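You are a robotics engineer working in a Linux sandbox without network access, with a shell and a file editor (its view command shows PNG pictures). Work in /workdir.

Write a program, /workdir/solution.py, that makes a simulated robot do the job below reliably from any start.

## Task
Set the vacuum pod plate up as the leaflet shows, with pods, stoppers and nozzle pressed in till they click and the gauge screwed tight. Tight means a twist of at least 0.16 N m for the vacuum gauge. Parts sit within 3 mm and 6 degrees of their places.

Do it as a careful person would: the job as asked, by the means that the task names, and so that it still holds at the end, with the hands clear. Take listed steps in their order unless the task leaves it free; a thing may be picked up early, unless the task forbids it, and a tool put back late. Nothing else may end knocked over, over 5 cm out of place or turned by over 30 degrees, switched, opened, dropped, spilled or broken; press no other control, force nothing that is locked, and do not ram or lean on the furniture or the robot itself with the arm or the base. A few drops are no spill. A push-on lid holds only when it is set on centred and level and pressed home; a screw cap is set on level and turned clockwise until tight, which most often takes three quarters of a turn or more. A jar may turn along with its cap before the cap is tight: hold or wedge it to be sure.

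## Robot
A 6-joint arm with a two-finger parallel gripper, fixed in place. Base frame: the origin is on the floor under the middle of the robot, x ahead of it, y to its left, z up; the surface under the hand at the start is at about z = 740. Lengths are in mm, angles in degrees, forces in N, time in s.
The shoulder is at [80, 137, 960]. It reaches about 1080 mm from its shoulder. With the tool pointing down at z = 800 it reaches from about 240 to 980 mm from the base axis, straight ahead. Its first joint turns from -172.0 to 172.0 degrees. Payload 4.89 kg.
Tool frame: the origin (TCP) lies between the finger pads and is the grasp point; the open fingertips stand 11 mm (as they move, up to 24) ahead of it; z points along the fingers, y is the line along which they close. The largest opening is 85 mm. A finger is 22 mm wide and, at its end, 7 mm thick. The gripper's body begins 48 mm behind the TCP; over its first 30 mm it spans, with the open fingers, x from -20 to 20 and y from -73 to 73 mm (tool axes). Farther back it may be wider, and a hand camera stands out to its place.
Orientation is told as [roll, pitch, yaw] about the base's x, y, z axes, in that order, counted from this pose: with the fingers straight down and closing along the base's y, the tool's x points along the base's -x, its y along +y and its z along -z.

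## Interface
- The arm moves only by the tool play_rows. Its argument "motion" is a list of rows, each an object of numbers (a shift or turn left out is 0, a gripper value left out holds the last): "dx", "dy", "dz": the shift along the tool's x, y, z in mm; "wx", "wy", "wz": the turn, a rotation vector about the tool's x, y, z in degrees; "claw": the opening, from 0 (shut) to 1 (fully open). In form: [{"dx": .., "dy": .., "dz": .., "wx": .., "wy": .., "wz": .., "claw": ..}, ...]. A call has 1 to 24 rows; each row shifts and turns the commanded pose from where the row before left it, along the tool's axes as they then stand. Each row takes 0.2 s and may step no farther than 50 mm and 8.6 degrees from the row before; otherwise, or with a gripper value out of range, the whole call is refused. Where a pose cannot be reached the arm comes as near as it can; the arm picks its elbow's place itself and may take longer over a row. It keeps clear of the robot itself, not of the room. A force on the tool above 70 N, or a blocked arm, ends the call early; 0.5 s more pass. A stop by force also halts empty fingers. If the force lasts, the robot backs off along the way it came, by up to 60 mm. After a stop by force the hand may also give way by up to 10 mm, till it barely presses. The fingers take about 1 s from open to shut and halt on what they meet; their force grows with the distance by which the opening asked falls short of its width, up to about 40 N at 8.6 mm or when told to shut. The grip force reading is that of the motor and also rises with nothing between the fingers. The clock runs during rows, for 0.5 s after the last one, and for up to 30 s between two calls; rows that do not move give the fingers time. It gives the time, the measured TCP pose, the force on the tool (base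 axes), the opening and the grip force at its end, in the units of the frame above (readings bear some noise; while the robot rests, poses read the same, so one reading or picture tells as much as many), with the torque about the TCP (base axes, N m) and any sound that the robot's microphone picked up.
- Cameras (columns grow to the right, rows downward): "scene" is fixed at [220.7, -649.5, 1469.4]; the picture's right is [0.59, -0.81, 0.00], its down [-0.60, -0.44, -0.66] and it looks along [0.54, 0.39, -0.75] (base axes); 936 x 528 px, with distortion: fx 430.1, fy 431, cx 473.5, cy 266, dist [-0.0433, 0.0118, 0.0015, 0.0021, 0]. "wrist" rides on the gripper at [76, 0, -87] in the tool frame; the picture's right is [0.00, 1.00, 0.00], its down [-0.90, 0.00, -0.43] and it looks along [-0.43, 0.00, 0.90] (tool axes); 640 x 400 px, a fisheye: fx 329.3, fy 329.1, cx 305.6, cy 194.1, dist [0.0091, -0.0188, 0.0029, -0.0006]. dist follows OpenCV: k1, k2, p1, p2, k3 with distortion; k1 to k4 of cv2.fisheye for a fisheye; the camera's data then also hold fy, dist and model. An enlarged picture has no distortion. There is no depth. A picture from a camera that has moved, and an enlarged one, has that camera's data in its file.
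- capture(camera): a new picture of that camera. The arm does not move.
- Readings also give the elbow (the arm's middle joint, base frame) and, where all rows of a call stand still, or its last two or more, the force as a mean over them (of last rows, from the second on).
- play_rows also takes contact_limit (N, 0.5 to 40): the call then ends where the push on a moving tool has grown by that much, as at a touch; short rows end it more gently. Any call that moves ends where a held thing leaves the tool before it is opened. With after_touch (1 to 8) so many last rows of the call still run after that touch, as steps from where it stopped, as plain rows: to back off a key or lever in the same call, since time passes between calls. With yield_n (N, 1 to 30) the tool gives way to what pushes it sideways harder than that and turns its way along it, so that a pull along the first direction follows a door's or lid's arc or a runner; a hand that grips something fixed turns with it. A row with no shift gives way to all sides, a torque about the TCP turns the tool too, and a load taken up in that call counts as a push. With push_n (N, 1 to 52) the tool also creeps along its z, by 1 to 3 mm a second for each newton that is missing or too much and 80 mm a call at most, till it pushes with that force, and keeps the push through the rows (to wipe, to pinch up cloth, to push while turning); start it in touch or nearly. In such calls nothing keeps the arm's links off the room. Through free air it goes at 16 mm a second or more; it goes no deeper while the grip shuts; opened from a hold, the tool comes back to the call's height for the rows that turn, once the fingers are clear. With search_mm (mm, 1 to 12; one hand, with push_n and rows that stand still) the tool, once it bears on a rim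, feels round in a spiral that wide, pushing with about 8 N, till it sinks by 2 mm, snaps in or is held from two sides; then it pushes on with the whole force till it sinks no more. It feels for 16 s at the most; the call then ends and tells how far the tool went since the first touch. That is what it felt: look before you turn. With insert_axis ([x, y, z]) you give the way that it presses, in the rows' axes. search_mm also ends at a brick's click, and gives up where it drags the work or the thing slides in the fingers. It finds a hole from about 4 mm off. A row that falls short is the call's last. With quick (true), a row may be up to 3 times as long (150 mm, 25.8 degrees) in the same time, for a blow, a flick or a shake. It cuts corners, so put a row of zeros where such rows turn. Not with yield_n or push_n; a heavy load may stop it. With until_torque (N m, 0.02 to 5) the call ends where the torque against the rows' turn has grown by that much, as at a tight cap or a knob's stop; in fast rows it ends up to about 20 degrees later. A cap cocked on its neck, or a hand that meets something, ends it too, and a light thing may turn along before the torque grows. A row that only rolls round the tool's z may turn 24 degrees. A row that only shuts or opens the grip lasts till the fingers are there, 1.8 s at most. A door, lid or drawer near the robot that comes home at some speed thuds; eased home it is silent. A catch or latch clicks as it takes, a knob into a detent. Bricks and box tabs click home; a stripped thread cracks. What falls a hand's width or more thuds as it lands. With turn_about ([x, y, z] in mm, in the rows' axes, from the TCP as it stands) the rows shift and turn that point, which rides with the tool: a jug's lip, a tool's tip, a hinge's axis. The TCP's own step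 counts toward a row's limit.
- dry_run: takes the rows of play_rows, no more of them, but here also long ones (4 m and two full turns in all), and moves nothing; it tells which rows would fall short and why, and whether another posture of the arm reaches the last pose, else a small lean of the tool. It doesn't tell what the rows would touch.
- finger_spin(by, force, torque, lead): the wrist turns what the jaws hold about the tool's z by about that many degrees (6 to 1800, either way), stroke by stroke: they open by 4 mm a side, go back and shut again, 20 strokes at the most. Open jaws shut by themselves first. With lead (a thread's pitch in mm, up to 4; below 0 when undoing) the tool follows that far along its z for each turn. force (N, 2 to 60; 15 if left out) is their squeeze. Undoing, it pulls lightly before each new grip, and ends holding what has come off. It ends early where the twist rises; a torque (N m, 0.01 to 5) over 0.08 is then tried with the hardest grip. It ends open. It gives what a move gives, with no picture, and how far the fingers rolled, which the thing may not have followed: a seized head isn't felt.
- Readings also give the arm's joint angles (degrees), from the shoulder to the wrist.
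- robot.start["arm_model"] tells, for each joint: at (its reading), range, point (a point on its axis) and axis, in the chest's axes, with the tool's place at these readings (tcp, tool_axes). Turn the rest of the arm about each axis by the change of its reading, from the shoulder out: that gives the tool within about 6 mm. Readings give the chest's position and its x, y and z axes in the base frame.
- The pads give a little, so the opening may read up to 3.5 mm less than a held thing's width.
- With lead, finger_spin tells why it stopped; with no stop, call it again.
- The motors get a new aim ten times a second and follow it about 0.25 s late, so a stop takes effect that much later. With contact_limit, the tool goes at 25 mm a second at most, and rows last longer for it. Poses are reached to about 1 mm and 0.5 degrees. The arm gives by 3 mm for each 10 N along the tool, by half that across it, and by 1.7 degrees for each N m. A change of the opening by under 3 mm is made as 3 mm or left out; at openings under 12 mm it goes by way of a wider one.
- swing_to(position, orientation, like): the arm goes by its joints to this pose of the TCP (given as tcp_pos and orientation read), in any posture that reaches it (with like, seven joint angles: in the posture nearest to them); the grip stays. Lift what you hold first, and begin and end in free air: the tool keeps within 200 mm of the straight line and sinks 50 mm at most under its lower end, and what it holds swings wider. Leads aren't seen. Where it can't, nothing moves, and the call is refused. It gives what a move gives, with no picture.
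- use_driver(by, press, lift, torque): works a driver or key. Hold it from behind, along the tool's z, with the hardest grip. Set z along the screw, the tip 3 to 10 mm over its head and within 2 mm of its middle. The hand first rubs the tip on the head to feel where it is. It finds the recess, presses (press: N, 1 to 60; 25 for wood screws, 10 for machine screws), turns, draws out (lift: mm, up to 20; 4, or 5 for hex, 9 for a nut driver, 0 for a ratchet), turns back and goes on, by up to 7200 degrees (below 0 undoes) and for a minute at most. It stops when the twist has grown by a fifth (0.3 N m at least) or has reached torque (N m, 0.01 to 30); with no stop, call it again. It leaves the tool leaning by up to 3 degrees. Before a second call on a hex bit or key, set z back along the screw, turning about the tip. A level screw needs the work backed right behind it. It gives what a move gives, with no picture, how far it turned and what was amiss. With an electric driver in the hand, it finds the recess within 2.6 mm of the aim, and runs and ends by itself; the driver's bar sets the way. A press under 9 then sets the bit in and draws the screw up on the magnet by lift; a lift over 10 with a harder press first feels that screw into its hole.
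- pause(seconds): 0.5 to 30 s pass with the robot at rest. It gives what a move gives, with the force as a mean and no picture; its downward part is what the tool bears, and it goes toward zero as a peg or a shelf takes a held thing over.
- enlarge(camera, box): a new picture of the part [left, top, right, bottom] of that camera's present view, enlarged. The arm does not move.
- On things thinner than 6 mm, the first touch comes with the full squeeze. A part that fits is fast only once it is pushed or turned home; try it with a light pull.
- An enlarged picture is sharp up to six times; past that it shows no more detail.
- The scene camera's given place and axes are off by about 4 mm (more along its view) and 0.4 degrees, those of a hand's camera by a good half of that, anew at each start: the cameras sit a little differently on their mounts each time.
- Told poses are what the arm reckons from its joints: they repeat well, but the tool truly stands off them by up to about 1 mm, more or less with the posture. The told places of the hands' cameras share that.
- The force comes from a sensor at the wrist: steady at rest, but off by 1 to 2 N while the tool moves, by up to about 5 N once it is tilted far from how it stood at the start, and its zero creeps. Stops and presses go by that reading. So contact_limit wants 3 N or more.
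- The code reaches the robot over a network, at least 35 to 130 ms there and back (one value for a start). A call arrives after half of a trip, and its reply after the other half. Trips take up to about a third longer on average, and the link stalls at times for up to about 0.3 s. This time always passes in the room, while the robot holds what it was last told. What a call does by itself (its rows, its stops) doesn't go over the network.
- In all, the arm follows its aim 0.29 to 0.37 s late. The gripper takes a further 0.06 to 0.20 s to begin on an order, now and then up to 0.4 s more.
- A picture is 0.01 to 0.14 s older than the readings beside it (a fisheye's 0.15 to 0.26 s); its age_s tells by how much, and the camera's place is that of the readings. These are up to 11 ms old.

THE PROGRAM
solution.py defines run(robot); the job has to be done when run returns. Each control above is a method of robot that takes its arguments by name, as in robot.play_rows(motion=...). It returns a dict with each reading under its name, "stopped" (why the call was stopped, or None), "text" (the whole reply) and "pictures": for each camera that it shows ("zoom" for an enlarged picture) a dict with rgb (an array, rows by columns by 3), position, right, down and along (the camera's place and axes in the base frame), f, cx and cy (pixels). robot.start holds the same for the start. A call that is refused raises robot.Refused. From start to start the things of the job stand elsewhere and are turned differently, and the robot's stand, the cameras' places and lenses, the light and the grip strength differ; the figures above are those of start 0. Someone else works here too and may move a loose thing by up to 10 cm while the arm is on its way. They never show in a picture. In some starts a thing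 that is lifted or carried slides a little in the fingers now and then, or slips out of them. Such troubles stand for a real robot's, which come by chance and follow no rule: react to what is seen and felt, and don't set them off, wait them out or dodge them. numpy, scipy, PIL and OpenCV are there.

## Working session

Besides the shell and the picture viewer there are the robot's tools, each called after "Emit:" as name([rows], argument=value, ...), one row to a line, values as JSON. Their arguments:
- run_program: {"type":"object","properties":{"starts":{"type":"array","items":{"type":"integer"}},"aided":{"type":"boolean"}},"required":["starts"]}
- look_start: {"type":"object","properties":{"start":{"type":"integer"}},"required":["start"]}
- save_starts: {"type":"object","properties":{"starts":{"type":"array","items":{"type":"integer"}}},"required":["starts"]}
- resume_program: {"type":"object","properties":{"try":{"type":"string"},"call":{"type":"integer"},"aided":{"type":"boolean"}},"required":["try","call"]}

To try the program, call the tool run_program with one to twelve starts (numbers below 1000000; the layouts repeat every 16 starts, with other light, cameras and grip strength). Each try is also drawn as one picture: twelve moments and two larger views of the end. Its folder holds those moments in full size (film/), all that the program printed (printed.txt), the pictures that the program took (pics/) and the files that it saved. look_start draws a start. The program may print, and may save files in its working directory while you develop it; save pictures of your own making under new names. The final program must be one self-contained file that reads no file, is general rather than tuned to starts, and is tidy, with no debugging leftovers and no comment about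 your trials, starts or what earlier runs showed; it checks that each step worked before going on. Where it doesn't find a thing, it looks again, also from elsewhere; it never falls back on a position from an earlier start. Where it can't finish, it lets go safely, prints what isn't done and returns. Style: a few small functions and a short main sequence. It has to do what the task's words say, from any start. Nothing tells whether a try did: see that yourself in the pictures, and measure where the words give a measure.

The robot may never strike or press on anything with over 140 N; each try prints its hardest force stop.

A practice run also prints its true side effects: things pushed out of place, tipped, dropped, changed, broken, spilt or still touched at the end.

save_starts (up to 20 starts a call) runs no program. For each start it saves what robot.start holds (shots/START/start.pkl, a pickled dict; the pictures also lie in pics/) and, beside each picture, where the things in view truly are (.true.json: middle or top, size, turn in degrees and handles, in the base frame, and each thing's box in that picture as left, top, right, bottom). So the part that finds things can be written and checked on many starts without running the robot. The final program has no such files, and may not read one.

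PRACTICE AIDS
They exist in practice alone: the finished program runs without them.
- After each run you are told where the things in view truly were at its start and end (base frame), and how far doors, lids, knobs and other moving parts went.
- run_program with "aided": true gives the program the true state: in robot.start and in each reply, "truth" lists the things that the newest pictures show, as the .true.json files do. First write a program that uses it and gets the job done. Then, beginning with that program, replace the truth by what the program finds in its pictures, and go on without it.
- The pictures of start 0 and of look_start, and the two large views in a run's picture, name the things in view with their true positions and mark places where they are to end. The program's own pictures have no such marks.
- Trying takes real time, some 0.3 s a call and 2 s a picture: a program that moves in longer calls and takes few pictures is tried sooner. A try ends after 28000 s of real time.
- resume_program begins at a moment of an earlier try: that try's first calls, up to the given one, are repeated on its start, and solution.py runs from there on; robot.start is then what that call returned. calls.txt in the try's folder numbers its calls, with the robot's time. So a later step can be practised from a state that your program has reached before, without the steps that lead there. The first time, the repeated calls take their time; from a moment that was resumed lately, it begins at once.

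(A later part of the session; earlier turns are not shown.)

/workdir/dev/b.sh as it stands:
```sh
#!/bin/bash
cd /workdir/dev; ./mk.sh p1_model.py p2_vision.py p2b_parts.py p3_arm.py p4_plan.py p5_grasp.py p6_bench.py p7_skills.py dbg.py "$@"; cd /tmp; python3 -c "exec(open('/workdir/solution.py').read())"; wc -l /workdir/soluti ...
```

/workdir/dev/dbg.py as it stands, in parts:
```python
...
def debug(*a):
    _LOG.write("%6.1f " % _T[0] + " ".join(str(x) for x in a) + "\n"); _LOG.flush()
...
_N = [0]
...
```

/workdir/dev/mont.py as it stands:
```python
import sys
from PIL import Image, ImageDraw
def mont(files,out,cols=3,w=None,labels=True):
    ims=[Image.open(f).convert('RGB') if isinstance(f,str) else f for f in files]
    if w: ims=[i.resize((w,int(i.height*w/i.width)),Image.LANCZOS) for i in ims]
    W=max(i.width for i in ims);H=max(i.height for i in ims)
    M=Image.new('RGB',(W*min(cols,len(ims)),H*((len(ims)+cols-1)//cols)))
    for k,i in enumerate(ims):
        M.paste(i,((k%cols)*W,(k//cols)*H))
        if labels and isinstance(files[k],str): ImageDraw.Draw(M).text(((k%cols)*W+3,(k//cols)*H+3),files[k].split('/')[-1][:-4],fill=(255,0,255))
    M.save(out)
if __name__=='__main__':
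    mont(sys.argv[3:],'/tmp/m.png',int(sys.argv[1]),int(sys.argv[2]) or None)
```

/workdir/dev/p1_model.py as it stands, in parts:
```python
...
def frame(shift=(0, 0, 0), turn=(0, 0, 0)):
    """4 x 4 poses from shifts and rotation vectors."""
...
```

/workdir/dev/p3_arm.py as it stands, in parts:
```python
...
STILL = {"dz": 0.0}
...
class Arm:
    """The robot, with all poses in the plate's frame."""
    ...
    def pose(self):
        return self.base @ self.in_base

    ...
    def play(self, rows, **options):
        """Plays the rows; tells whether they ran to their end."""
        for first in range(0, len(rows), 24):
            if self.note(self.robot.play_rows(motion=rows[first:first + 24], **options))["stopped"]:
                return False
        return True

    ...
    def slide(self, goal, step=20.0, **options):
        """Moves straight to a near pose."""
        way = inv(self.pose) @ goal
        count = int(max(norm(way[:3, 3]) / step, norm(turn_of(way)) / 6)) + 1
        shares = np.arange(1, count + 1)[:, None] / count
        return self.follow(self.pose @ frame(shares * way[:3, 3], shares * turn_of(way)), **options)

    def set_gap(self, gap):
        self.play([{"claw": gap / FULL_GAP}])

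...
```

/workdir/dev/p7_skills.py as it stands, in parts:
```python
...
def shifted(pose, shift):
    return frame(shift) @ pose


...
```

```bash
cd /workdir/runs; ls 010_start8/pics | head -30 | tr '\n' ' '; python3 ../dev/mont.py 4 400 $(ls 010_start8/pics/*zoom.png | sed -n '1p;2p;3p;4p;8p;12p;14p;16p'); grep -A60 "STEP nozzle" 010_start9/log.txt | cut -c1-200 | head -70
```

```text
000_scene.json 000_scene.png 000_wrist.json 000_wrist.png 001_zoom.json 001_zoom.png 003_zoom.json 003_zoom.png 006_zoom.json 006_zoom.png 008_zoom.json 008_zoom.png 011_zoom.json 011_zoom.png 013_zoom.json 013_zoom.png 015_zoom.json 015_zoom.png 018_zoom.json 018_zoom.png 021_zoom.json 021_zoom.png 024_zoom.json 024_zoom.png 027_zoom.json 027_zoom.png 030_zoom.json 030_zoom.png 032_zoom.json 032_zoom.png 1023.6 STEP nozzle (128, 60)
1027.1 observed nozzle(264,220,-25 t93 a-177 m0.68 v2)
1030.7 observed nozzle(264,220,-26 t92 a-176 m0.74 v2)
1034.2 pick nozzle(264,220,-26 t92 a-176 m0.74 v2) slant 100 24 cost 8.4 tool [-0.15 -0.01 -0.99] y [ 0.06 -1.   -0.  ]
1035.1   check 0.8 [ 0.13 -0.67 -0.03] 0.5 1.0
1040.6   grip -1.2 23.7 44.0 [-0.5, 0.7, -1.0]
1042.0   in hand 0.79 1 [0.18 0.23 1.06] [0.03 1.27 0.15] gap 23.7
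1046.2   in hand 0.8 1 [-0.11  0.46  0.33] [-0.21  0.24 -1.07] gap 23.7
1049.6   set down [ 160.3  -229.6   -26.63] 91 dz -1.6 stopped in row 7: the force on the tool  [-1.3, 1.1, -0.6]
1054.5 observed nozzle(157,-229,-32 t88 a159 m0.79 v2)
1057.8 observed nozzle(159,-229,-26 t91 a159 m0.75 v2)
1060.5 pick nozzle(159,-229,-26 t91 a159 m0.75 v2) slant 40 24 cost 13.2 tool [ 0.73 -0.27 -0.63] y [-0.35 -0.94  0.  ]
1061.3   check 0.79 [ 0.24 -0.52 -0.64] 0.1 1.0
1066.6   grip -0.9 23.7 44.1 [1.4, -0.2, 1.6]
1068.0   in hand 0.86 1 [-0.05  0.34 -0.13] [-0.6   0.2   0.51] gap 23.7
1073.5   in hand 0.83 1 [0.03 0.01 0.09] [ 0.06 -0.11 -0.05] gap 23.7
1076.7   set down [ 159.96 -229.96  -10.61] 0 dz -0.6 stopped in row 6: the force on the tool  [0.8, 1.7, -1.8]
1081.8 observed nozzle(159,-229,-14 t0 a-0 m0.64 v2) ring(-41,-157,-25 t20 a-91 m0.72 v2)
1085.3 observed nozzle(159,-229,-12 t0 a-0 m0.62 v2)
1088.7 pick nozzle(159,-229,-12 t0 a-0 m0.62 v2) slant 0 24 cost 5.3 tool [-0.  0. -1.] y [-0.5  -0.87 -0.  ]
1089.5   check 0.68 [-0.33  0.09  0.25] 0.2 1.0
1094.9   grip -0.1 23.7 43.4 [0.6, 0.9, -0.4]
1099.7   holes 1 [ 0.24 -0.86  0.  ]
1099.7   in hand 0.79 1 [ 0.27  0.43 -1.02] [-0.08  0.49 -0.  ] gap 23.7
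1104.8   lowered -7.2 [ 0.43 -0.16  6.79] [0.3, 0.5, -5.0] stopped in row 7: the force on the tool 
1111.7   felt -9.4 stopped in row 3: it sank and bears again, or is held from two sides; the commanded pose is now the measured one 
1114.3   holes 1 [ 0.2  -0.58  0.  ]
1114.3   in hand 0.78 1 [ 0.23  0.03 -0.11] [ 0.21 -1.18 -0.  ] gap 23.7
1119.2   lowered -4.7 [ 0.15 -0.2   9.31] [0.4, -0.1, 0.3] stopped in row 6: the force on the tool 
1125.0   felt -9.6 stopped in row 3: it sank and bears again, or is held from two sides; the commanded pose is now the measured one 
1127.6   holes 1 [ 0.22 -0.7   0.  ]
1127.6   in hand 0.78 1 [ 0.09 -0.01 -0.1 ] [ 0.02 -0.22 -0.  ] gap 23.7
1132.5   lowered -6.8 [ 0.27 -0.21  7.21] [1.3, -0.6, -4.7] stopped in row 6: the force on the tool 
1138.7   felt -9.3 stopped in row 3: it sank and bears again, or is held from two sides; the commanded pose is now the measured one 
1140.0 SETBACK the nozzle does not go into its place
1141.7 recover 23.7 43.2
1141.7   in hand 0.8 1 [ 0.03  0.   -0.02] [-0.02 -0.02 -0.  ] gap 23.7
1145.2   in hand 0.74 1 [ 0.06  0.01 -0.09] [-0.01 -0.06 -0.  ] gap 23.7
1148.5   set down [ 200.01 -229.88  -11.08] 0 dz -1.1 stopped in row 6: the force on the tool  [0.0, 0.7, -0.5]
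1151.2 STEP nozzle (128, 60)
1152.8 observed ring(252,-74,-23 t0 a-0 m0.84 v2)
1156.8 observed nozzle(202,-230,-11 t10 a170 m0.62 v2) ring(335,-123,-24 t0 a-0 m0.84 v2)
1161.5 observed nozzle(200,-229,-12 t1 a0 m0.60 v2)
1164.6 pick nozzle(200,-229,-12 t1 a0 m0.60 v2) slant 0 24 cost 5.7 tool [ 0.   -0.02 -1.  ] y [-0.76  0.64 -0.02]
1165.5   check 0.67 [0.44 0.12 0.04] 1.3 1.0
1170.9   grip -0.0 23.7 43.8 [0.0, 1.3, -0.6]
1175.7   holes 1 [ 0.48 -0.32  0.  ]
1175.7   in hand 0.79 1 [-0.44  0.29 -0.6 ] [-1.07 -0.65 -0.  ] gap 23.7
1180.9   lowered -4.6 [0.13 0.22 9.36] [-0.2, 1.0, 0.7] stopped in row 7: the force on the tool 
1190.1   felt -9.7 stopped in row 3: it sank and bears again, or is held from two sides; the commanded pose is now the measured one 
1192.7   holes 1 [ 0.3  -0.13  0.  ]
1192.7   in hand 0.81 1 [ 0.07  0.12 -0.27] [ 0.87  0.76 -0.  ] gap 23.7
1198.0   lowered -7.6 [ 0.4  -0.1   6.43] [0.8, 0.3, -4.1] stopped in row 8: the force on the tool 
1204.4   felt -9.3 stopped in row 3: it sank and bears again, or is held from two sides; the commanded pose is now the measured one 
1206.8   holes 1 [ 0.23 -0.18  0.  ]
1206.8   in hand 0.81 1 [-0.04  0.   -0.1 ] [ 0.04  0.39 -0.  ] gap 23.7
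1212.0   lowered -7.2 [ 0.57 -0.12  6.84] [0.6, 0.1, -4.8] stopped in row 7: the force on the tool 
1218.5   felt -9.4 stopped in row 3: it sank and bears again, or is held from two sides; the commanded pose is now the measured one 
1219.8 SETBACK the nozzle does not go into its place
1221.4 recover 23.7 43.9
1221.4   in hand 0.79 1 [0.05 0.   0.07] [ 0.24 -2.41  0.  ] gap 23.7
1225.0   in hand 0.76 1 [0.4  0.02 1.21] [-0.02 -0.53 -0.  ] gap 23.7
1228.3   set down [ 120.05 -230.58  -11.13] 0 dz -1.1 stopped in row 6: the force on the tool  [-0.6, 0.7, -0.1]
1231.0 STEP nozzle (128, 60)
1232.6 observed nozzle(122,-227,-13 t8 a-0 m0.62 v2)
1235.7 observed nozzle(119,-232,-7 t12 a91 m0.63 v1)
1240.8 observed nozzle(119,-231,-12 t0 a0 m0.61 v2) ring(-41,-158,-25 t20 a-90 m0.73 v2)
1244.6 pick nozzle(119,-231,-12 t0 a0 m0.61 v2) slant 0 24 cost 5.5 tool [-0. -0. -1.] y [-0.5   0.87 -0.  ]
1245.5   check 0.67 [0.96 0.36 0.46] 0.2 1.0
1250.7   grip 0.3 23.7 43.5 [0.5, 0.2, 0.4]
```

View /tmp/m.png

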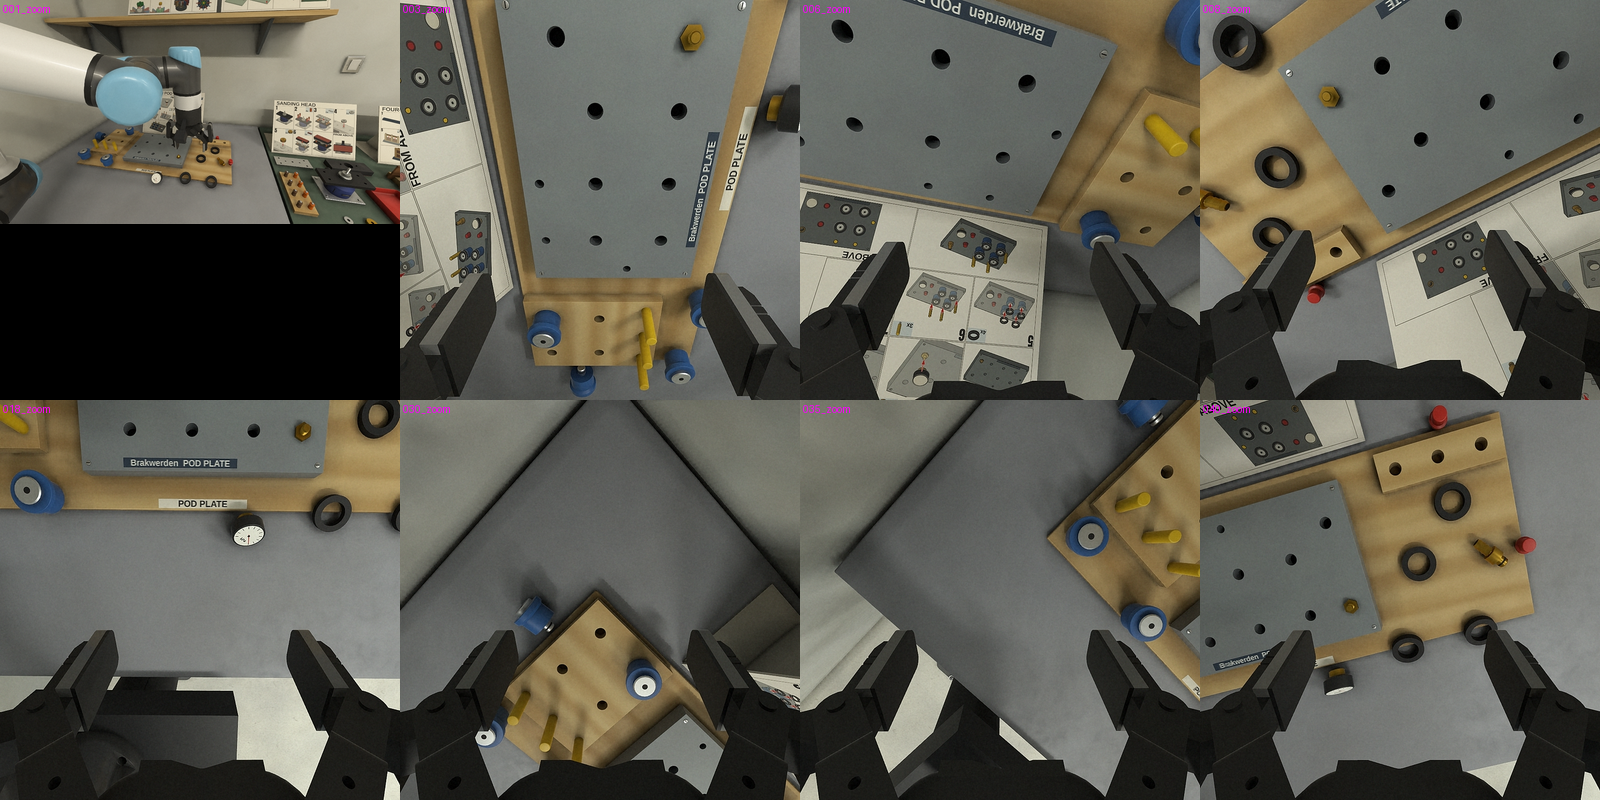

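```bash
cd /workdir/runs; for s in 0 1 2 3 8; do echo == $s; grep -A70 "STEP nozzle" 010_start$s/log.txt | grep -E "pick|holes|lowered|felt|push|checked|SETB" | cut -c1-130 | head -24; done; ls 010_start9/k*_1[01][0-9][0-9].jpg; python3 ../dev/mont.py 4 400 010_start9/k*_10[3-9][0-9].jpg 010_start9/k*_1114.jpg
```

```text
== 0
1112.9 pick nozzle(344,22,-17 t92 a154 m0.83 v2) slant 50 24 cost 17.0 tool [ 0.59 -0.29 -0.75] y [0.44 0.9  0.  ]
1145.5 pick nozzle(240,-304,-12 t1 a-0 m0.65 v2) slant 0 24 cost 5.2 tool [-0.01  0.01 -1.  ] y [ 0.54 -0.84 -0.02]
1155.7 SETBACK the arm stopped on its way (stopped in row 7: the held thing left the tool; the commanded pose is now the measured 
1177.6 pick nozzle(174,-165,-24 t78 a119 m0.77 v2) slant 90 24 cost 14.0 tool [ 0.05  0.26 -0.96] y [0.88 0.45 0.17]
1203.7 pick nozzle(205,-298,-27 t91 a100 m0.75 v2) slant 50 24 cost 15.7 tool [ 0.12 -0.65 -0.75] y [0.98 0.18 0.  ]
1234.6 pick nozzle(240,-305,-12 t0 a0 m0.63 v2) slant 0 24 cost 5.3 tool [-0.01 -0.   -1.  ] y [ 0.87 -0.5  -0.  ]
1245.7   holes 1 [-0.11 -1.71  0.  ]
1251.0   lowered -4.9 [-0.21  0.36  9.12] [0.8, 0.0, 0.2] stopped in row 8: the force on the tool 
1259.1   felt -14.3 stopped in row 3: it sank and bears again, or is held from two sides; the commanded pose is now the measured o
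1261.0   push 1.4 [-3.1, 2.3, 19.7] 
1262.9   push 5.3 [-2.5, 1.2, 16.0] snap
1270.9   checked nozzle 0.66 [-0.11 -1.41 -1.07] 0.3
== 1
 885.0 pick nozzle(504,147,-26 t91 a101 m0.79 v2) slant 90 24 cost 7.4 tool [ 0.   -0.02 -1.  ] y [-0.98 -0.18  0.  ]
 912.6 pick nozzle(80,-229,-26 t91 a100 m0.78 v2) slant 50 24 cost 14.4 tool [ 0.12 -0.65 -0.75] y [-0.98 -0.18 -0.  ]
 945.3 pick nozzle(119,-265,-12 t0 a0 m0.63 v2) slant 0 24 cost 5.6 tool [-0. -0. -1.] y [-0.5   0.87 -0.  ]
 956.9   holes 1 [-0.46 -1.49  0.  ]
 962.1   lowered -6.6 [-0.11  0.89  7.38] [0.7, -0.8, -3.4] stopped in row 7: the force on the tool 
 969.6   felt -9.8 stopped in row 3: it sank and bears again, or is held from two sides; the commanded pose is now the measured on
 972.3   holes 1 [-0.47 -1.34  0.  ]
 977.5   lowered -7.3 [-0.24  0.16  6.73] [0.9, -1.2, -3.3] stopped in row 7: the force on the tool 
 985.2   felt -9.4 stopped in row 3: it sank and bears again, or is held from two sides; the commanded pose is now the measured on
 987.7   holes 1 [-0.36 -1.15  0.  ]
 992.7   lowered -6.7 [-0.09  0.38  7.31] [0.3, -1.1, -2.4] stopped in row 7: the force on the tool 
 998.9   felt -9.2 stopped in row 3: it sank and bears again, or is held from two sides; the commanded pose is now the measured on
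1000.1 SETBACK the nozzle does not go into its place
1026.2 pick nozzle(120,-230,-12 t0 a-0 m0.62 v2) slant 0 24 cost 5.6 tool [-0.  0. -1.] y [-0.11  0.99  0.  ]
1037.7   holes 1 [-0.31 -1.38  0.  ]
1042.9   lowered -7.5 [-0.06  0.54  6.47] [1.9, -1.2, -3.4] stopped in row 7: the force on the tool 
1050.5   felt -9.5 stopped in row 3: it sank and bears again, or is held from two sides; the commanded pose is now the measured on
1053.4   holes 1 [-0.26 -1.33  0.  ]
1058.5   lowered -7.3 [-0.27  0.52  6.71] [1.3, -0.8, -3.1] stopped in row 7: the force on the tool 
1065.5   felt -9.4 stopped in row 3: it sank and bears again, or is held from two sides; the commanded pose is now the measured on
1068.2   holes 1 [-0.38 -1.18  0.  ]
1073.4   lowered -6.8 [-0.04  0.32  7.21] [1.7, -0.8, -3.3] stopped in row 7: the force on the tool 
1079.8   felt -9.2 stopped in row 3: it sank and bears again, or is held from two sides; the commanded pose is now the measured on
1081.1 SETBACK the nozzle does not go into its place
== 2
1009.7 pick nozzle(80,-229,-26 t91 a180 m0.79 v2) slant 50 24 cost 14.2 tool [ 0.65 -0.   -0.76] y [0. 1. 0.]
1043.9 pick nozzle(124,-234,-11 t0 a0 m0.62 v2) slant 0 24 cost 5.5 tool [-0.   -0.01 -1.  ] y [-0.82  0.57 -0.  ]
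1055.0   holes 1 [ 0.39 -0.    0.  ]
1060.0   lowered -5.7 [-0.01  0.56  8.33] [-0.5, 0.5, -1.1] stopped in row 7: the force on the tool 
1077.5   felt -9.4 None 
1080.0   holes 1 [0.62 0.07 0.  ]
1085.2   lowered -6.9 [-0.05  0.51  7.08] [-0.8, -0.4, -3.7] stopped in row 7: the force on the tool 
1092.1   felt -9.4 stopped in row 3: it sank and bears again, or is held from two sides; the commanded pose is now the measured on
1094.5   holes 1 [0.46 0.01 0.  ]
1099.7   lowered -4.8 [0.15 0.77 9.19] [-1.6, 0.1, 1.1] stopped in row 7: the force on the tool 
1109.0   felt -9.5 stopped in row 3: it sank and bears again, or is held from two sides; the commanded pose is now the measured on
1110.1 SETBACK the nozzle does not go into its place
1135.4 pick nozzle(80,-230,-11 t1 a-0 m0.68 v2) slant 0 24 cost 5.5 tool [-0.01  0.   -1.  ] y [-0.47  0.88  0.  ]
1146.7   holes 1 [ 0.65 -0.4   0.  ]
1151.9   lowered -5.5 [0.03 0.57 8.49] [0.0, 0.4, -3.6] stopped in row 7: the force on the tool 
1157.3   felt -9.0 stopped in row 3: it sank and bears again, or is held from two sides; the commanded pose is now the measured on
1159.9   holes 1 [ 0.84 -0.01  0.  ]
1165.0   lowered -6.9 [-0.03  0.32  7.11] [-0.5, -0.4, -3.5] stopped in row 7: the force on the tool 
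1171.2   felt -9.1 stopped in row 3: it sank and bears again, or is held from two sides; the commanded pose is now the measured on
1173.6   holes 1 [ 0.76 -0.04  0.  ]
1178.6   lowered -6.4 [0.01 0.45 7.56] [-0.8, 0.3, -3.3] stopped in row 7: the force on the tool 
1185.4   felt -9.4 stopped in row 3: it sank and bears again, or is held from two sides; the commanded pose is now the measured on
1186.5 SETBACK the nozzle does not go into its place
1211.3 pick nozzle(118,-230,-12 t1 a-0 m0.69 v2) slant 0 24 cost 6.1 tool [-0.01  0.   -1.  ] y [-0.41  0.91  0.01]
== 3
 887.0 pick nozzle(264,58,-17 t91 a2 m0.76 v2) slant 90 54.0 cost 12.1 tool [-0.01 -0.   -1.  ] y [ 1.    0.03 -0.01]
 912.8 pick nozzle(320,-230,-26 t91 a-21 m0.68 v2) slant 40 24 cost 15.6 tool [-0.73  0.28 -0.63] y [0.35 0.93 0.  ]
 947.1 pick nozzle(320,-300,-11 t0 a0 m0.63 v2) slant 0 24 cost 5.3 tool [-0.01 -0.   -1.  ] y [-1.   -0.06  0.01]
 957.7   holes 1 [0.36 0.54 0.  ]
 962.3   lowered -2.4 [-0.32  0.03 11.62] [0.3, 1.1, -0.8] stopped in row 5: the force on the tool 
 971.6   felt -9.2 stopped in row 3: it sank and bears again, or is held from two sides; the commanded pose is now the measured on
 973.9   holes 1 [0.09 0.36 0.  ]
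 978.9   lowered -6.7 [-0.56  0.73  7.26] [0.5, 0.5, -5.0] stopped in row 7: the force on the tool 
 985.4   felt -9.1 stopped in row 3: it sank and bears again, or is held from two sides; the commanded pose is now the measured on
 987.7   holes 1 [ 0.19 -0.01  0.  ]
 992.2   lowered -2.1 [-0.12  0.61 11.92] [1.6, 2.2, -0.7] stopped in row 5: the force on the tool 
1001.6   felt -9.4 stopped in row 3: it sank and bears again, or is held from two sides; the commanded pose is now the measured on
1002.6 SETBACK the nozzle does not go into its place
1031.6 pick nozzle(-0,-231,-12 t1 a0 m0.68 v2) slant 0 24 cost 5.8 tool [-0.01 -0.01 -1.  ] y [-0.7   0.71  0.  ]
1041.7   holes 1 [ 0.75 -0.6   0.  ]
1046.6   lowered -6.8 [0.24 0.76 7.2 ] [1.6, 0.2, -4.0] stopped in row 7: the force on the tool 
1053.6   felt -9.6 stopped in row 3: it sank and bears again, or is held from two sides; the commanded pose is now the measured on
1055.9   holes 1 [ 0.99 -0.39  0.  ]
1060.9   lowered -7.1 [-0.04  0.63  6.86] [1.2, -0.1, -4.8] stopped in row 7: the force on the tool 
1067.1   felt -9.4 stopped in row 3: it sank and bears again, or is held from two sides; the commanded pose is now the measured on
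1069.4   holes 1 [ 0.61 -0.38  0.  ]
1074.2   lowered -7.3 [0.2  0.33 6.72] [0.8, -0.5, -4.5] stopped in row 7: the force on the tool 
1081.1   felt -9.3 stopped in row 3: it sank and bears again, or is held from two sides; the commanded pose is now the measured on
1082.2 SETBACK the nozzle does not go into its place
== 8
6425.9 pick nozzle(341,-46,-17 t91 a130 m0.88 v2) slant 50 24 cost 14.8 tool [ 0.42 -0.5  -0.76] y [0.77 0.64 0.  ]
6452.2 pick nozzle(192,-207,-25 t82 a103 m0.72 v2) slant 50 24 cost 12.5 tool [ 0.12 -0.51 -0.85] y [0.97 0.23 0.  ]
6478.4 pick nozzle(160,-234,-12 t1 a0 m0.60 v2) slant 0 24 cost 4.8 tool [ 0.01 -0.   -1.  ] y [0.54 0.84 0.01]
6488.4   holes 1 [ 0.37 -0.32  0.  ]
6493.0   lowered -3.6 [ 1.02 -0.08 10.42] [0.3, -0.6, -1.9] stopped in row 6: the force on the tool 
6499.3   felt -10.8 stopped in row 3: it sank and bears again, or is held from two sides; the commanded pose is now the measured o
6501.3   push 1.0 [-3.3, 3.7, 18.0] 
6503.2   push 4.6 [-3.1, 4.0, 15.6] snap
6511.5   checked nozzle 0.63 [ 0.42 -0.41 -0.94] 0.8
010_start9/k041_held_1007.jpg
010_start9/k042_check_1019.jpg
010_start9/k043_check_1023.jpg
010_start9/k044_pick_1035.jpg
010_start9/k045_held_1042.jpg
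010_start9/k046_held_1046.jpg
010_start9/k047_pick_1061.jpg
010_start9/k048_held_1068.jpg
010_start9/k049_held_1073.jpg
010_start9/k050_pick_1089.jpg
010_start9/k051_held_1099.jpg
010_start9/k052_held_1114.jpg
010_start9/k053_held_1127.jpg
010_start9/k054_held_1141.jpg
010_start9/k055_held_1145.jpg
010_start9/k056_pick_1165.jpg
010_start9/k057_held_1175.jpg
010_start9/k058_held_1192.jpg
```

View /tmp/m.png

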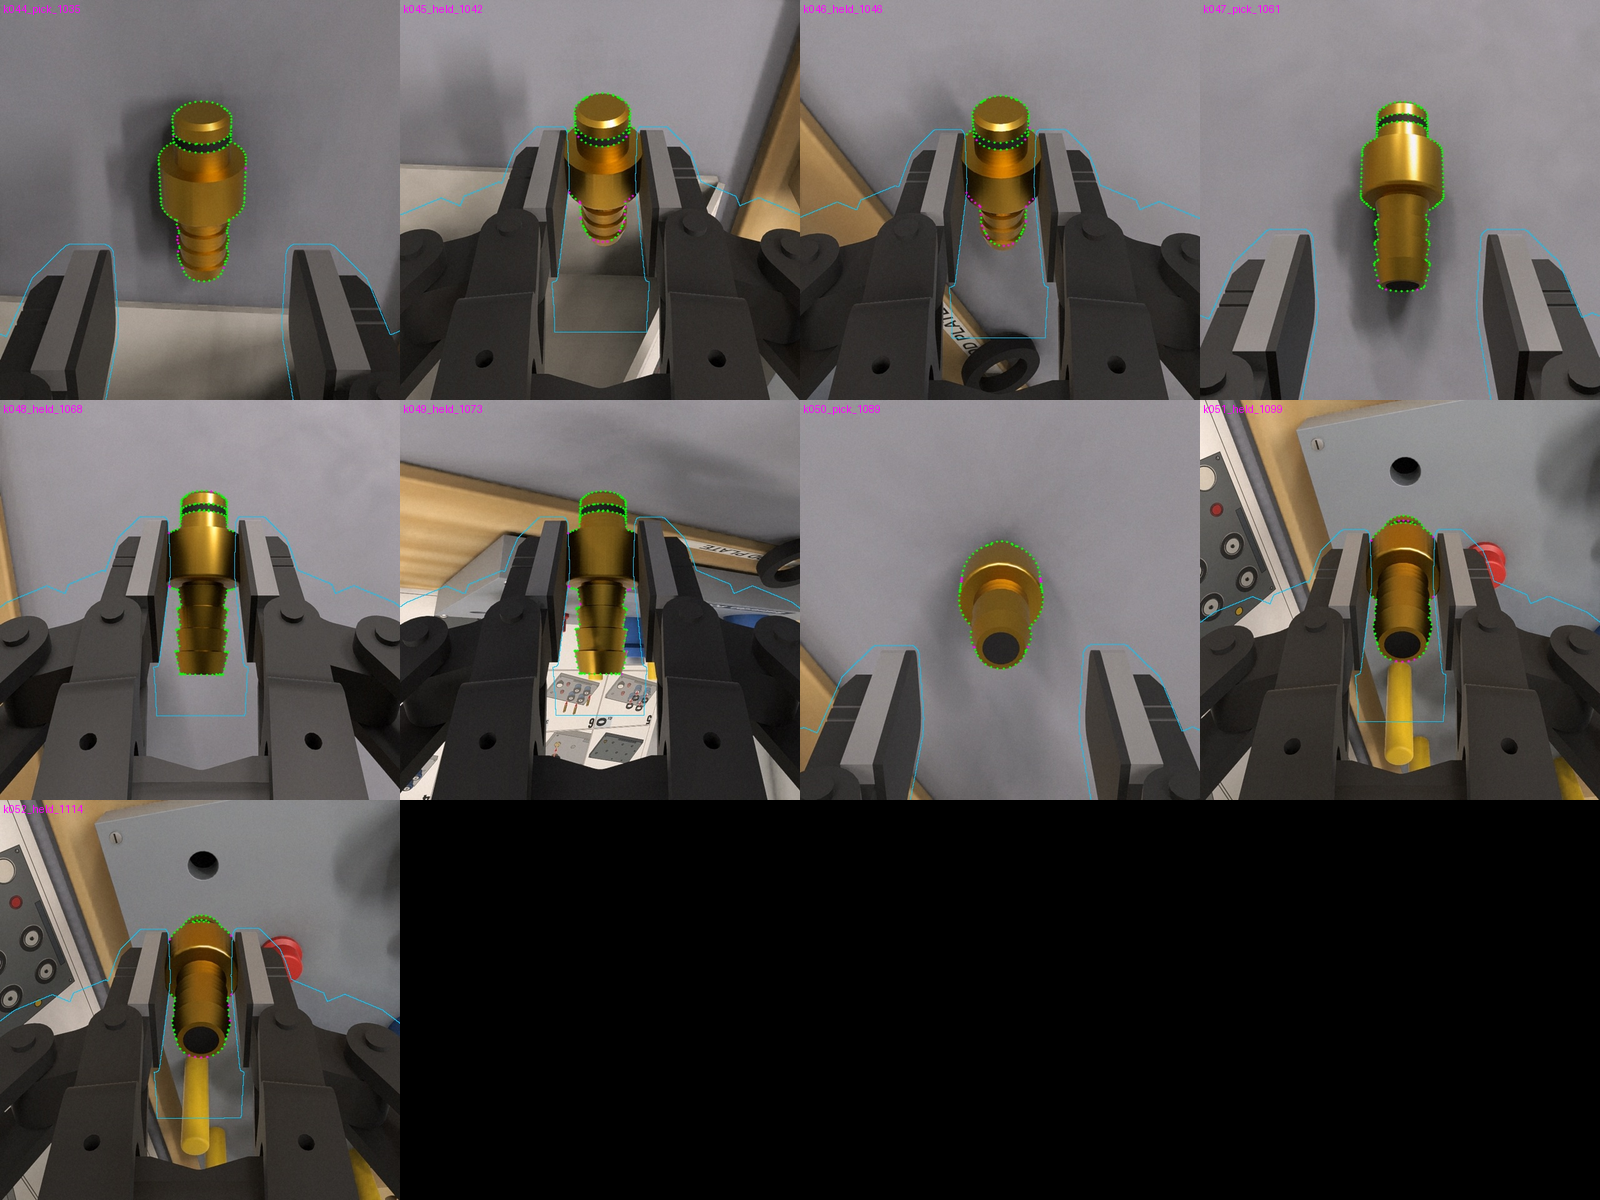

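```bash
cd /workdir/runs; grep -A200 -m1 "STEP ring" 010_start2/log.txt | cut -c1-210 | head -75; python3 ../dev/mont.py 4 400 $(ls 010_start2/k*_[5-7][0-9][0-9].jpg | tail -12)
```

```text
 531.0 STEP ring (-95, 25)
 532.8 observed
 539.5 observed nozzle(232,-25,-17 t91 a-166 m0.73 v2) ring(155,-165,-27 t15 a-93 m0.71 v2)
 539.5 SETBACK the ring is not where it was
 539.5 STEP ring (-95, 25)
 545.4 observed nozzle(233,-26,-17 t91 a-166 m0.77 v2) ring(155,-165,-27 t15 a-94 m0.73 v2)
 550.5 observed ring(257,-113,-24 t1 a-0 m0.80 v2) ring(155,-166,-27 t14 a-89 m0.76 v2)
 556.4 observed ring(257,-113,-24 t1 a-0 m0.75 v2) ring(155,-166,-26 t15 a-91 m0.76 v2)
 561.6 observed nozzle(232,-25,-17 t91 a-166 m0.80 v2) ring(155,-165,-26 t15 a-90 m0.76 v2) ring(257,-113,-23 t1 a0 m0.74 v2)
 566.2 pick ring(155,-165,-26 t15 a-90 m0.76 v2) slant 0 44 cost 15.0 tool [-0.    0.26 -0.97] y [-1.   -0.01  0.  ]
 567.1   check 0.84 [ 0.38  0.24 -0.4 ] 0.7 1.0
 572.4   grip -0.3 44.8 2.6 [-1.6, 0.3, 1.7]
 576.6   holes 3 [-0.12  0.37  0.  ]
 576.6   in hand 0.91 1 [-0.13 -0.16  0.72] [-0.17 -0.63 -0.  ] gap 44.8
 586.9   checked ring 0.73 [-0.02  0.31  0.52] 1.1
 586.9 STEP ring (-15, 25)
 590.1 observed nozzle(233,-26,-17 t91 a-166 m0.81 v2) ring(339,-35,-24 t1 a-0 m0.80 v2) ring(257,-113,-23 t1 a0 m0.80 v2)
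 595.7 observed nozzle(232,-26,-16 t91 a-166 m0.82 v2) ring(257,-113,-23 t1 a-0 m0.80 v2) ring(339,-35,-23 t1 a-0 m0.86 v2)
 600.8 pick ring(257,-113,-23 t1 a-0 m0.80 v2) slant 0 44 cost 15.0 tool [ 0.02  0.01 -1.  ] y [-0.6  0.8  0. ]
 601.7   check 0.9 [ 0.87 -0.09 -1.38] 0.2 1.0
 607.0   grip 0.2 45.2 1.5 [-1.7, 0.1, 2.4]
 611.5   holes 2 [0.5  0.26 0.  ]
 611.5   in hand 0.93 1 [ 0.21 -0.18  0.1 ] [-0.22  0.85 -0.  ] gap 44.8
 621.7   checked ring 0.78 [0.14 0.14 0.37] 1.3
 621.7 STEP ring (-95, -60)
 624.9 observed nozzle(233,-26,-17 t91 a-166 m0.86 v2) ring(339,-35,-24 t0 a-0 m0.87 v2)
 630.0 observed ring(339,-35,-24 t1 a-0 m0.88 v2)
 637.4 observed nozzle(233,-25,-17 t92 a-166 m0.85 v2) ring(339,-35,-24 t1 a-0 m0.82 v2)
 643.3 observed nozzle(233,-25,-17 t91 a-166 m0.85 v2) ring(339,-35,-24 t1 a0 m0.82 v2)
 649.5 pick nozzle(233,-25,-17 t91 a-166 m0.85 v2) slant 90 24 cost 7.6 tool [ 0.02  0.   -1.  ] y [-0.24  0.97  0.  ]
 650.8   check 0.87 [ 0.21  0.06 -0.14] 0.1 1.0
 656.1   grip 0.3 23.6 36.9 [-1.0, 0.2, 1.0]
 657.6   in hand 0.85 1 [-0.56 -0.16  0.67] [-0.   -0.1   0.09] gap 23.6
 660.7   in hand 0.84 1 [-0.09  0.    0.17] [ 0.   -0.17 -0.01] gap 23.6
 664.1   set down [  80.47 -229.62  -26.23] 91 dz -1.1 stopped in row 7: the force on the tool  [-1.1, -0.4, 0.8]
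 669.6 observed ring(339,-35,-24 t3 a0 m0.82 v2)
 673.0 observed ring(340,-36,-24 t1 a-0 m0.83 v2)
 673.0 SETBACK the fingers cannot get at the ring
 673.0 STEP ring (-95, -60)
 676.9 observed ring(339,-36,-24 t1 a-0 m0.82 v2)
 681.7 observed ring(339,-36,-24 t1 a-0 m0.86 v2) ring(399,-163,-26 t13 a-59 m0.71 v1)
 681.7 SETBACK the fingers cannot get at the ring
 681.7 STEP ring (-95, -60)
 683.9 observed ring(339,-36,-24 t1 a-0 m0.86 v2) ring(401,-165,-29 t13 a-59 m0.72 v2)
 687.2 observed ring(339,-35,-23 t1 a-0 m0.86 v2)
 687.2 SETBACK the fingers cannot get at the ring
 687.2 STEP ring (-95, -60)
 690.9 observed ring(339,-35,-24 t1 a-0 m0.86 v2)
 695.8 observed ring(340,-36,-23 t1 a-0 m0.83 v2)
 699.2 pick ring(340,-36,-23 t1 a-0 m0.83 v2) slant 0 44 cost 17.0 tool [ 0.01  0.02 -1.  ] y [-0.85  0.52  0.  ]
 700.1   check 0.91 [-0.    0.6  -1.05] 0.4 1.0
 705.3   grip 0.4 45.2 2.0 [-0.7, 0.1, 3.3]
 710.6   holes 1 [-0.45  0.6   0.  ]
 710.6   in hand 0.15 10 [ 1.83 -3.44  0.67] [0.53 3.38 0.  ] gap 43.6
 710.6 SETBACK the ring is not to be seen in the fingers
 712.7 recover 43.6 0.0
 712.7   in hand 0.16 10 [ 0.85 -0.81  0.74] [  1.57 -13.67   0.  ] gap 43.6
 715.6 observed pin(-241,-55,11 t2 a0 m0.85 v2)
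 721.6 observed pin(-241,-55,11 t1 a0 m0.84 v2) pin(-301,-55,11 t1 a-0 m0.76 v2)
 729.0 observed nozzle(81,-229,-31 t96 a180 m0.74 v2)
 734.7 observed pin(-241,-55,12 t1 a-0 m0.88 v2) pin(-360,-55,11 t1 a0 m0.84 v2)
 741.2 observed pin(-360,-55,10 t0 a0 m0.85 v2) pin(-300,-55,10 t0 a0 m0.83 v2) pin(-240,-55,11 t1 a-0 m0.78 v2)
 748.4 observed ring(-164,-63,-5 t56 a2 m0.73 v1)
 748.4 STEP ring (-95, -60)
 757.9 observed pin(-240,-55,12 t0 a-0 m0.86 v2)
 766.1 observed pin(-301,-55,11 t0 a-0 m0.81 v2) pin(-240,-55,11 t1 a-0 m0.86 v2)
 772.8 observed pin(-240,-55,11 t1 a0 m0.86 v2)
 782.5 observed pin(-240,-55,10 t1 a-0 m0.87 v2) ring(-120,212,-20 t22 a53 m0.66 v1)
 782.5 SETBACK the ring is not where it was
 782.5 STEP ring (-95, -60)
 792.3 observed ring(-243,274,-16 t82 a-166 m0.71 v1)
 792.3 SETBACK the ring is not where it was
 792.3 STEP ring (-95, -60)
 797.6 observed ring(400,-163,-27 t13 a-62 m0.72 v2)
 800.4 observed ring(399,-164,-27 t13 a-56 m0.72 v2) ring(339,-36,-26 t1 a-0 m0.91 v1)
```

View /tmp/m.png

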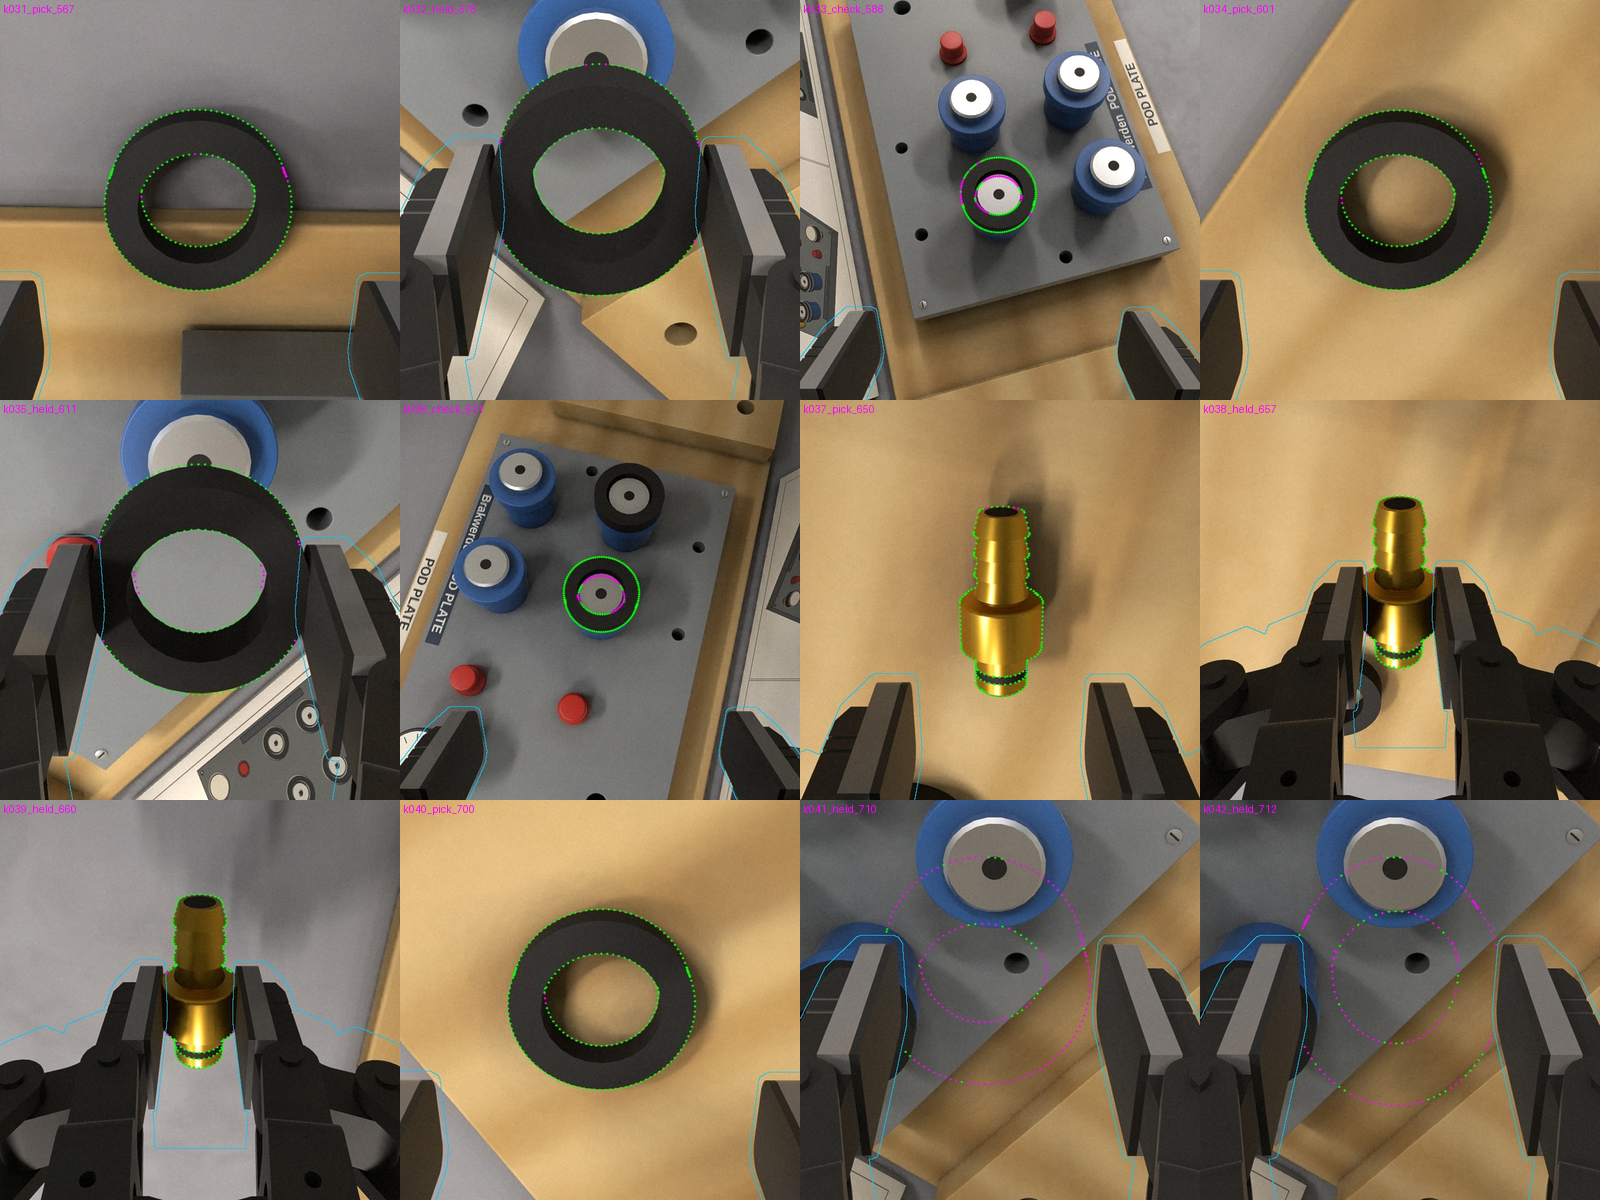

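```bash
cd /workdir/runs; awk '$2>696 && $2<712' 010_start2/calls.txt; grep -c . 010_start2/calls.txt; grep -B3 -A22 -m1 "pick ring" 010_start3/log.txt | cut -c1-200; cat ../dev/mk.sh
```

```text
351 699.2 s play_rows
352 700.1 s play_rows
353 700.2 s enlarge
354 703.1 s play_rows
355 704.4 s play_rows
356 705.3 s play_rows
357 707.4 s play_rows
358 710.6 s play_rows
359 710.7 s enlarge
360 710.8 s enlarge
685
 522.8 observed nozzle(264,58,-17 t91 a1 m0.75 v2) ring(205,-161,-25 t17 a-90 m0.72 v2) ring(239,-53,-24 t1 a0 m0.85 v2)
 528.7 observed ring(205,-161,-26 t18 a-93 m0.74 v2) ring(309,-163,-26 t16 a-94 m0.73 v2) ring(239,-53,-24 t1 a0 m0.85 v2)
 533.3 observed ring(239,-53,-23 t2 a-0 m0.87 v2) ring(205,-161,-25 t18 a-94 m0.76 v2) ring(309,-163,-26 t16 a-91 m0.75 v2)
 536.4 pick ring(205,-161,-25 t18 a-94 m0.76 v2) slant 0 44 cost 21.3 tool [ 0.02  0.31 -0.95] y [0.96 0.27 0.11]
 537.3   check 0.79 [-0.26 -0.32 -0.83] 1.5 1.0
 542.6   grip -0.6 45.1 3.0 [-0.6, 0.1, 1.8]
 544.0   in hand 0.92 1 [-1.33 -0.58  1.33] [ 0.76 -1.04  0.  ] gap 45.1
 546.1   in hand 0.9 1 [-0.08  0.01  0.13] [ 0.01 -0.13 -0.  ] gap 45.1
 549.6   set down [ 160.29 -230.02  -33.92] 0 dz -1.9 stopped in row 7: the force on the tool  [0.1, 0.2, -0.5]
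 554.3 observed nozzle(264,58,-17 t91 a1 m0.75 v2) ring(239,-53,-24 t1 a0 m0.87 v2)
 560.7 observed nozzle(264,58,-17 t91 a2 m0.74 v2) ring(239,-53,-24 t1 a0 m0.87 v2)
 560.7 SETBACK the fingers cannot get at the ring
 560.7 STEP ring (-95, 25)
 564.0 observed nozzle(264,58,-17 t90 a1 m0.74 v2) ring(239,-53,-24 t1 a0 m0.87 v2)
 567.7 observed nozzle(264,58,-17 t90 a1 m0.74 v2) ring(239,-53,-24 t1 a0 m0.81 v2)
 567.7 SETBACK the fingers cannot get at the ring
 567.7 STEP ring (-95, 25)
 572.8 observed nozzle(264,58,-17 t90 a1 m0.74 v2) ring(239,-53,-24 t1 a0 m0.86 v2)
 579.0 observed nozzle(265,58,-19 t90 a1 m0.75 v2) ring(239,-53,-25 t1 a0 m0.86 v2)
 579.0 SETBACK the fingers cannot get at the ring
 579.0 STEP ring (-95, 25)
 581.7 observed nozzle(264,58,-17 t91 a2 m0.75 v2) ring(239,-53,-24 t1 a0 m0.86 v2)
 585.3 observed nozzle(264,58,-17 t91 a1 m0.75 v2) ring(239,-53,-24 t1 a0 m0.84 v2)
 585.3 SETBACK the fingers cannot get at the ring
 585.3 STEP ring (-95, 25)
 590.1 observed nozzle(264,58,-17 t91 a2 m0.76 v2) ring(239,-53,-24 t1 a0 m0.83 v2)
#!/bin/bash
cd /workdir/dev; cat "$@" > /workdir/solution.py
```

```bash
cd /workdir/dev; cat > x_ring.py <<'E'

def run(robot):
    arm = Arm(robot)
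    def say(tag):
        r = arm.reading; debug(tag, r["tcp_pos"], "gap", r["finger_gap"], "grip", r["grip_force"], r["contact_force"], str(r["stopped"])[:60])
    def shot(tag):
        pic = robot.enlarge(camera="wrist", box=[170, 90, 440, 360])["pictures"]["zoom"]
        _N[0] += 1; cv2.imwrite("k%03d_%s.jpg" % (_N[0], tag), pic["rgb"][..., ::-1])
    say("start"); low = arm.pose.copy()
    for gap, up in ((44, 0), (44, 1.5), (40, 1.5), (36, 1.5), (44, 3), (40, 3)):
        arm.slide(shifted(low, up * Z), rest=1)
        arm.set_gap(gap); arm.play([STILL]); say(f"shut {gap} {up}")
        arm.slide(shifted(arm.pose, 45 * Z), step=12); say("  lifted"); shot(f"g{gap}_{up}")
        arm.slide(shifted(low, up * Z), step=12, rest=1); arm.set_gap(65)
    # by the wall
    arm.slide(shifted(low, 20 * Z)); arm.set_gap(22)
    side = low @ frame(19.2 * Y)
    arm.slide(shifted(side, 20 * Z), rest=1)
    for up in (4, 6, 8):
        arm.slide(shifted(side, up * Z), contact_limit=6); say(f"wall {up}")
        arm.set_gap(0); arm.play([STILL]); say("  shut")
        arm.slide(shifted(arm.pose, 45 * Z), step=12); say("  lifted"); shot(f"wall_{up}")
        arm.slide(shifted(side, up * Z), step=12, rest=1); arm.set_gap(22); say("  open")
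E
./b.sh x_ring.py
```

```text
1516 /workdir/solution.py
```

Emit:
resume_program(try="010_start2", call=354)

```text
start 2: the program crashed; ended at 703 s after 0 calls; force stops 0; side effects: none; picture: runs/011_start2/film.png
truly, at the start (base frame, mm): seal ring middle [455.0, -165.0, 751.0], turned 179.0 degrees; seal ring middle [507.0, -267.0, 754.0], turned -96.0 degrees; seal ring middle [457.0, -409.0, 751.0], turned -91.0 degrees; seal ring middle [585.0, -349.0, 754.0], turned -105.0 degrees; stop pin middle [565.0, 350.0, 788.0], turned -90.0 degrees; stop pin middle [565.0, 290.0, 788.0], turned -90.0 degrees; stop pin middle [565.0, 230.0, 788.0], turned -90.0 degrees; vacuum pod middle [494.0, 304.0, 777.0], turned 164.0 degrees; vacuum pod middle [499.0, 384.0, 777.0], turned -119.0 degrees; vacuum pod middle [470.0, 203.0, 777.0], turned 95.0 degrees; vacuum pod middle [725.0, 250.0, 781.0], turned -90.0 degrees; port stopper middle [811.0, -296.0, 755.0], turned -34.0 degrees; port stopper middle [673.0, -299.0, 764.0], turned -166.0 degrees; hose nozzle middle [601.0, -241.0, 761.0], turned 105.0 degrees; vacuum gauge middle [667.0, -353.0, 765.0], turned 88.0 degrees; pod plate middle [620.0, -10.0, 770.0], turned -90.0 degrees
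truly, at the end (base frame, mm): seal ring middle [645.0, 85.0, 819.0], turned -133.0 degrees; seal ring middle [457.0, -409.0, 751.0], turned -91.0 degrees; seal ring middle [585.0, -349.0, 754.0], turned -105.0 degrees; stop pin middle [565.0, 350.0, 788.0], turned -90.0 degrees; stop pin middle [565.0, 290.0, 788.0], turned -90.0 degrees; stop pin middle [565.0, 230.0, 788.0], turned -90.0 degrees; vacuum pod middle [645.0, 85.0, 793.0], turned -100.0 degrees; vacuum gauge middle [558.0, -138.0, 798.0], turned 68.0 degrees; cracked rubber mount middle [543.0, -655.0, 768.0], turned -90.0 degrees; cracked rubber mount middle [498.0, -655.0, 768.0], turned -90.0 degrees; pod plate middle [620.0, -10.0, 770.0], turned -90.0 degrees; spares block middle [475.0, -675.0, 748.0], turned -90.0 degrees; new rubber mount middle [543.0, -695.0, 768.0], turned -90.0 degrees; new rubber mount middle [498.0, -695.0, 768.0], turned -90.0 degrees; pad plate middle [645.0, -725.0, 745.0], turned -90.0 degrees; pod parts board middle [615.0, -10.0, 753.0], turned -90.0 degrees
Traceback (most recent call last):
  File "solution.py", line 1496, in run
    arm = Arm(robot)
  File "solution.py", line 690, in __init__
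    self.lens = robot.start["pictures"]["wrist"]
                ~~~~~~~~~~~~~~~~~~~~~~~^^^^^^^^^
KeyError: 'wrist'
```

```bash
cd /workdir/runs; d=$(ls -d 011*); cat $d/log.txt; python3 ../dev/mont.py 5 320 $d/k*.jpg
```

```text
Traceback (most recent call last):
  File "/workdir/runs/../dev/mont.py", line 13, in <module>
    mont(sys.argv[3:],'/tmp/m.png',int(sys.argv[1]),int(sys.argv[2]) or None)
    ~~~~^^^^^^^^^^^^^^^^^^^^^^^^^^^^^^^^^^^^^^^^^^^^^^^^^^^^^^^^^^^^^^^^^^^^^
  File "/workdir/runs/../dev/mont.py", line 4, in mont
    ims=[Image.open(f).convert('RGB') if isinstance(f,str) else f for f in files]
         ~~~~~~~~~~^^^
    fp = builtins.open(filename, "rb")
FileNotFoundError: [Errno 2] No such file or directory: '011_start2/k*.jpg'
```

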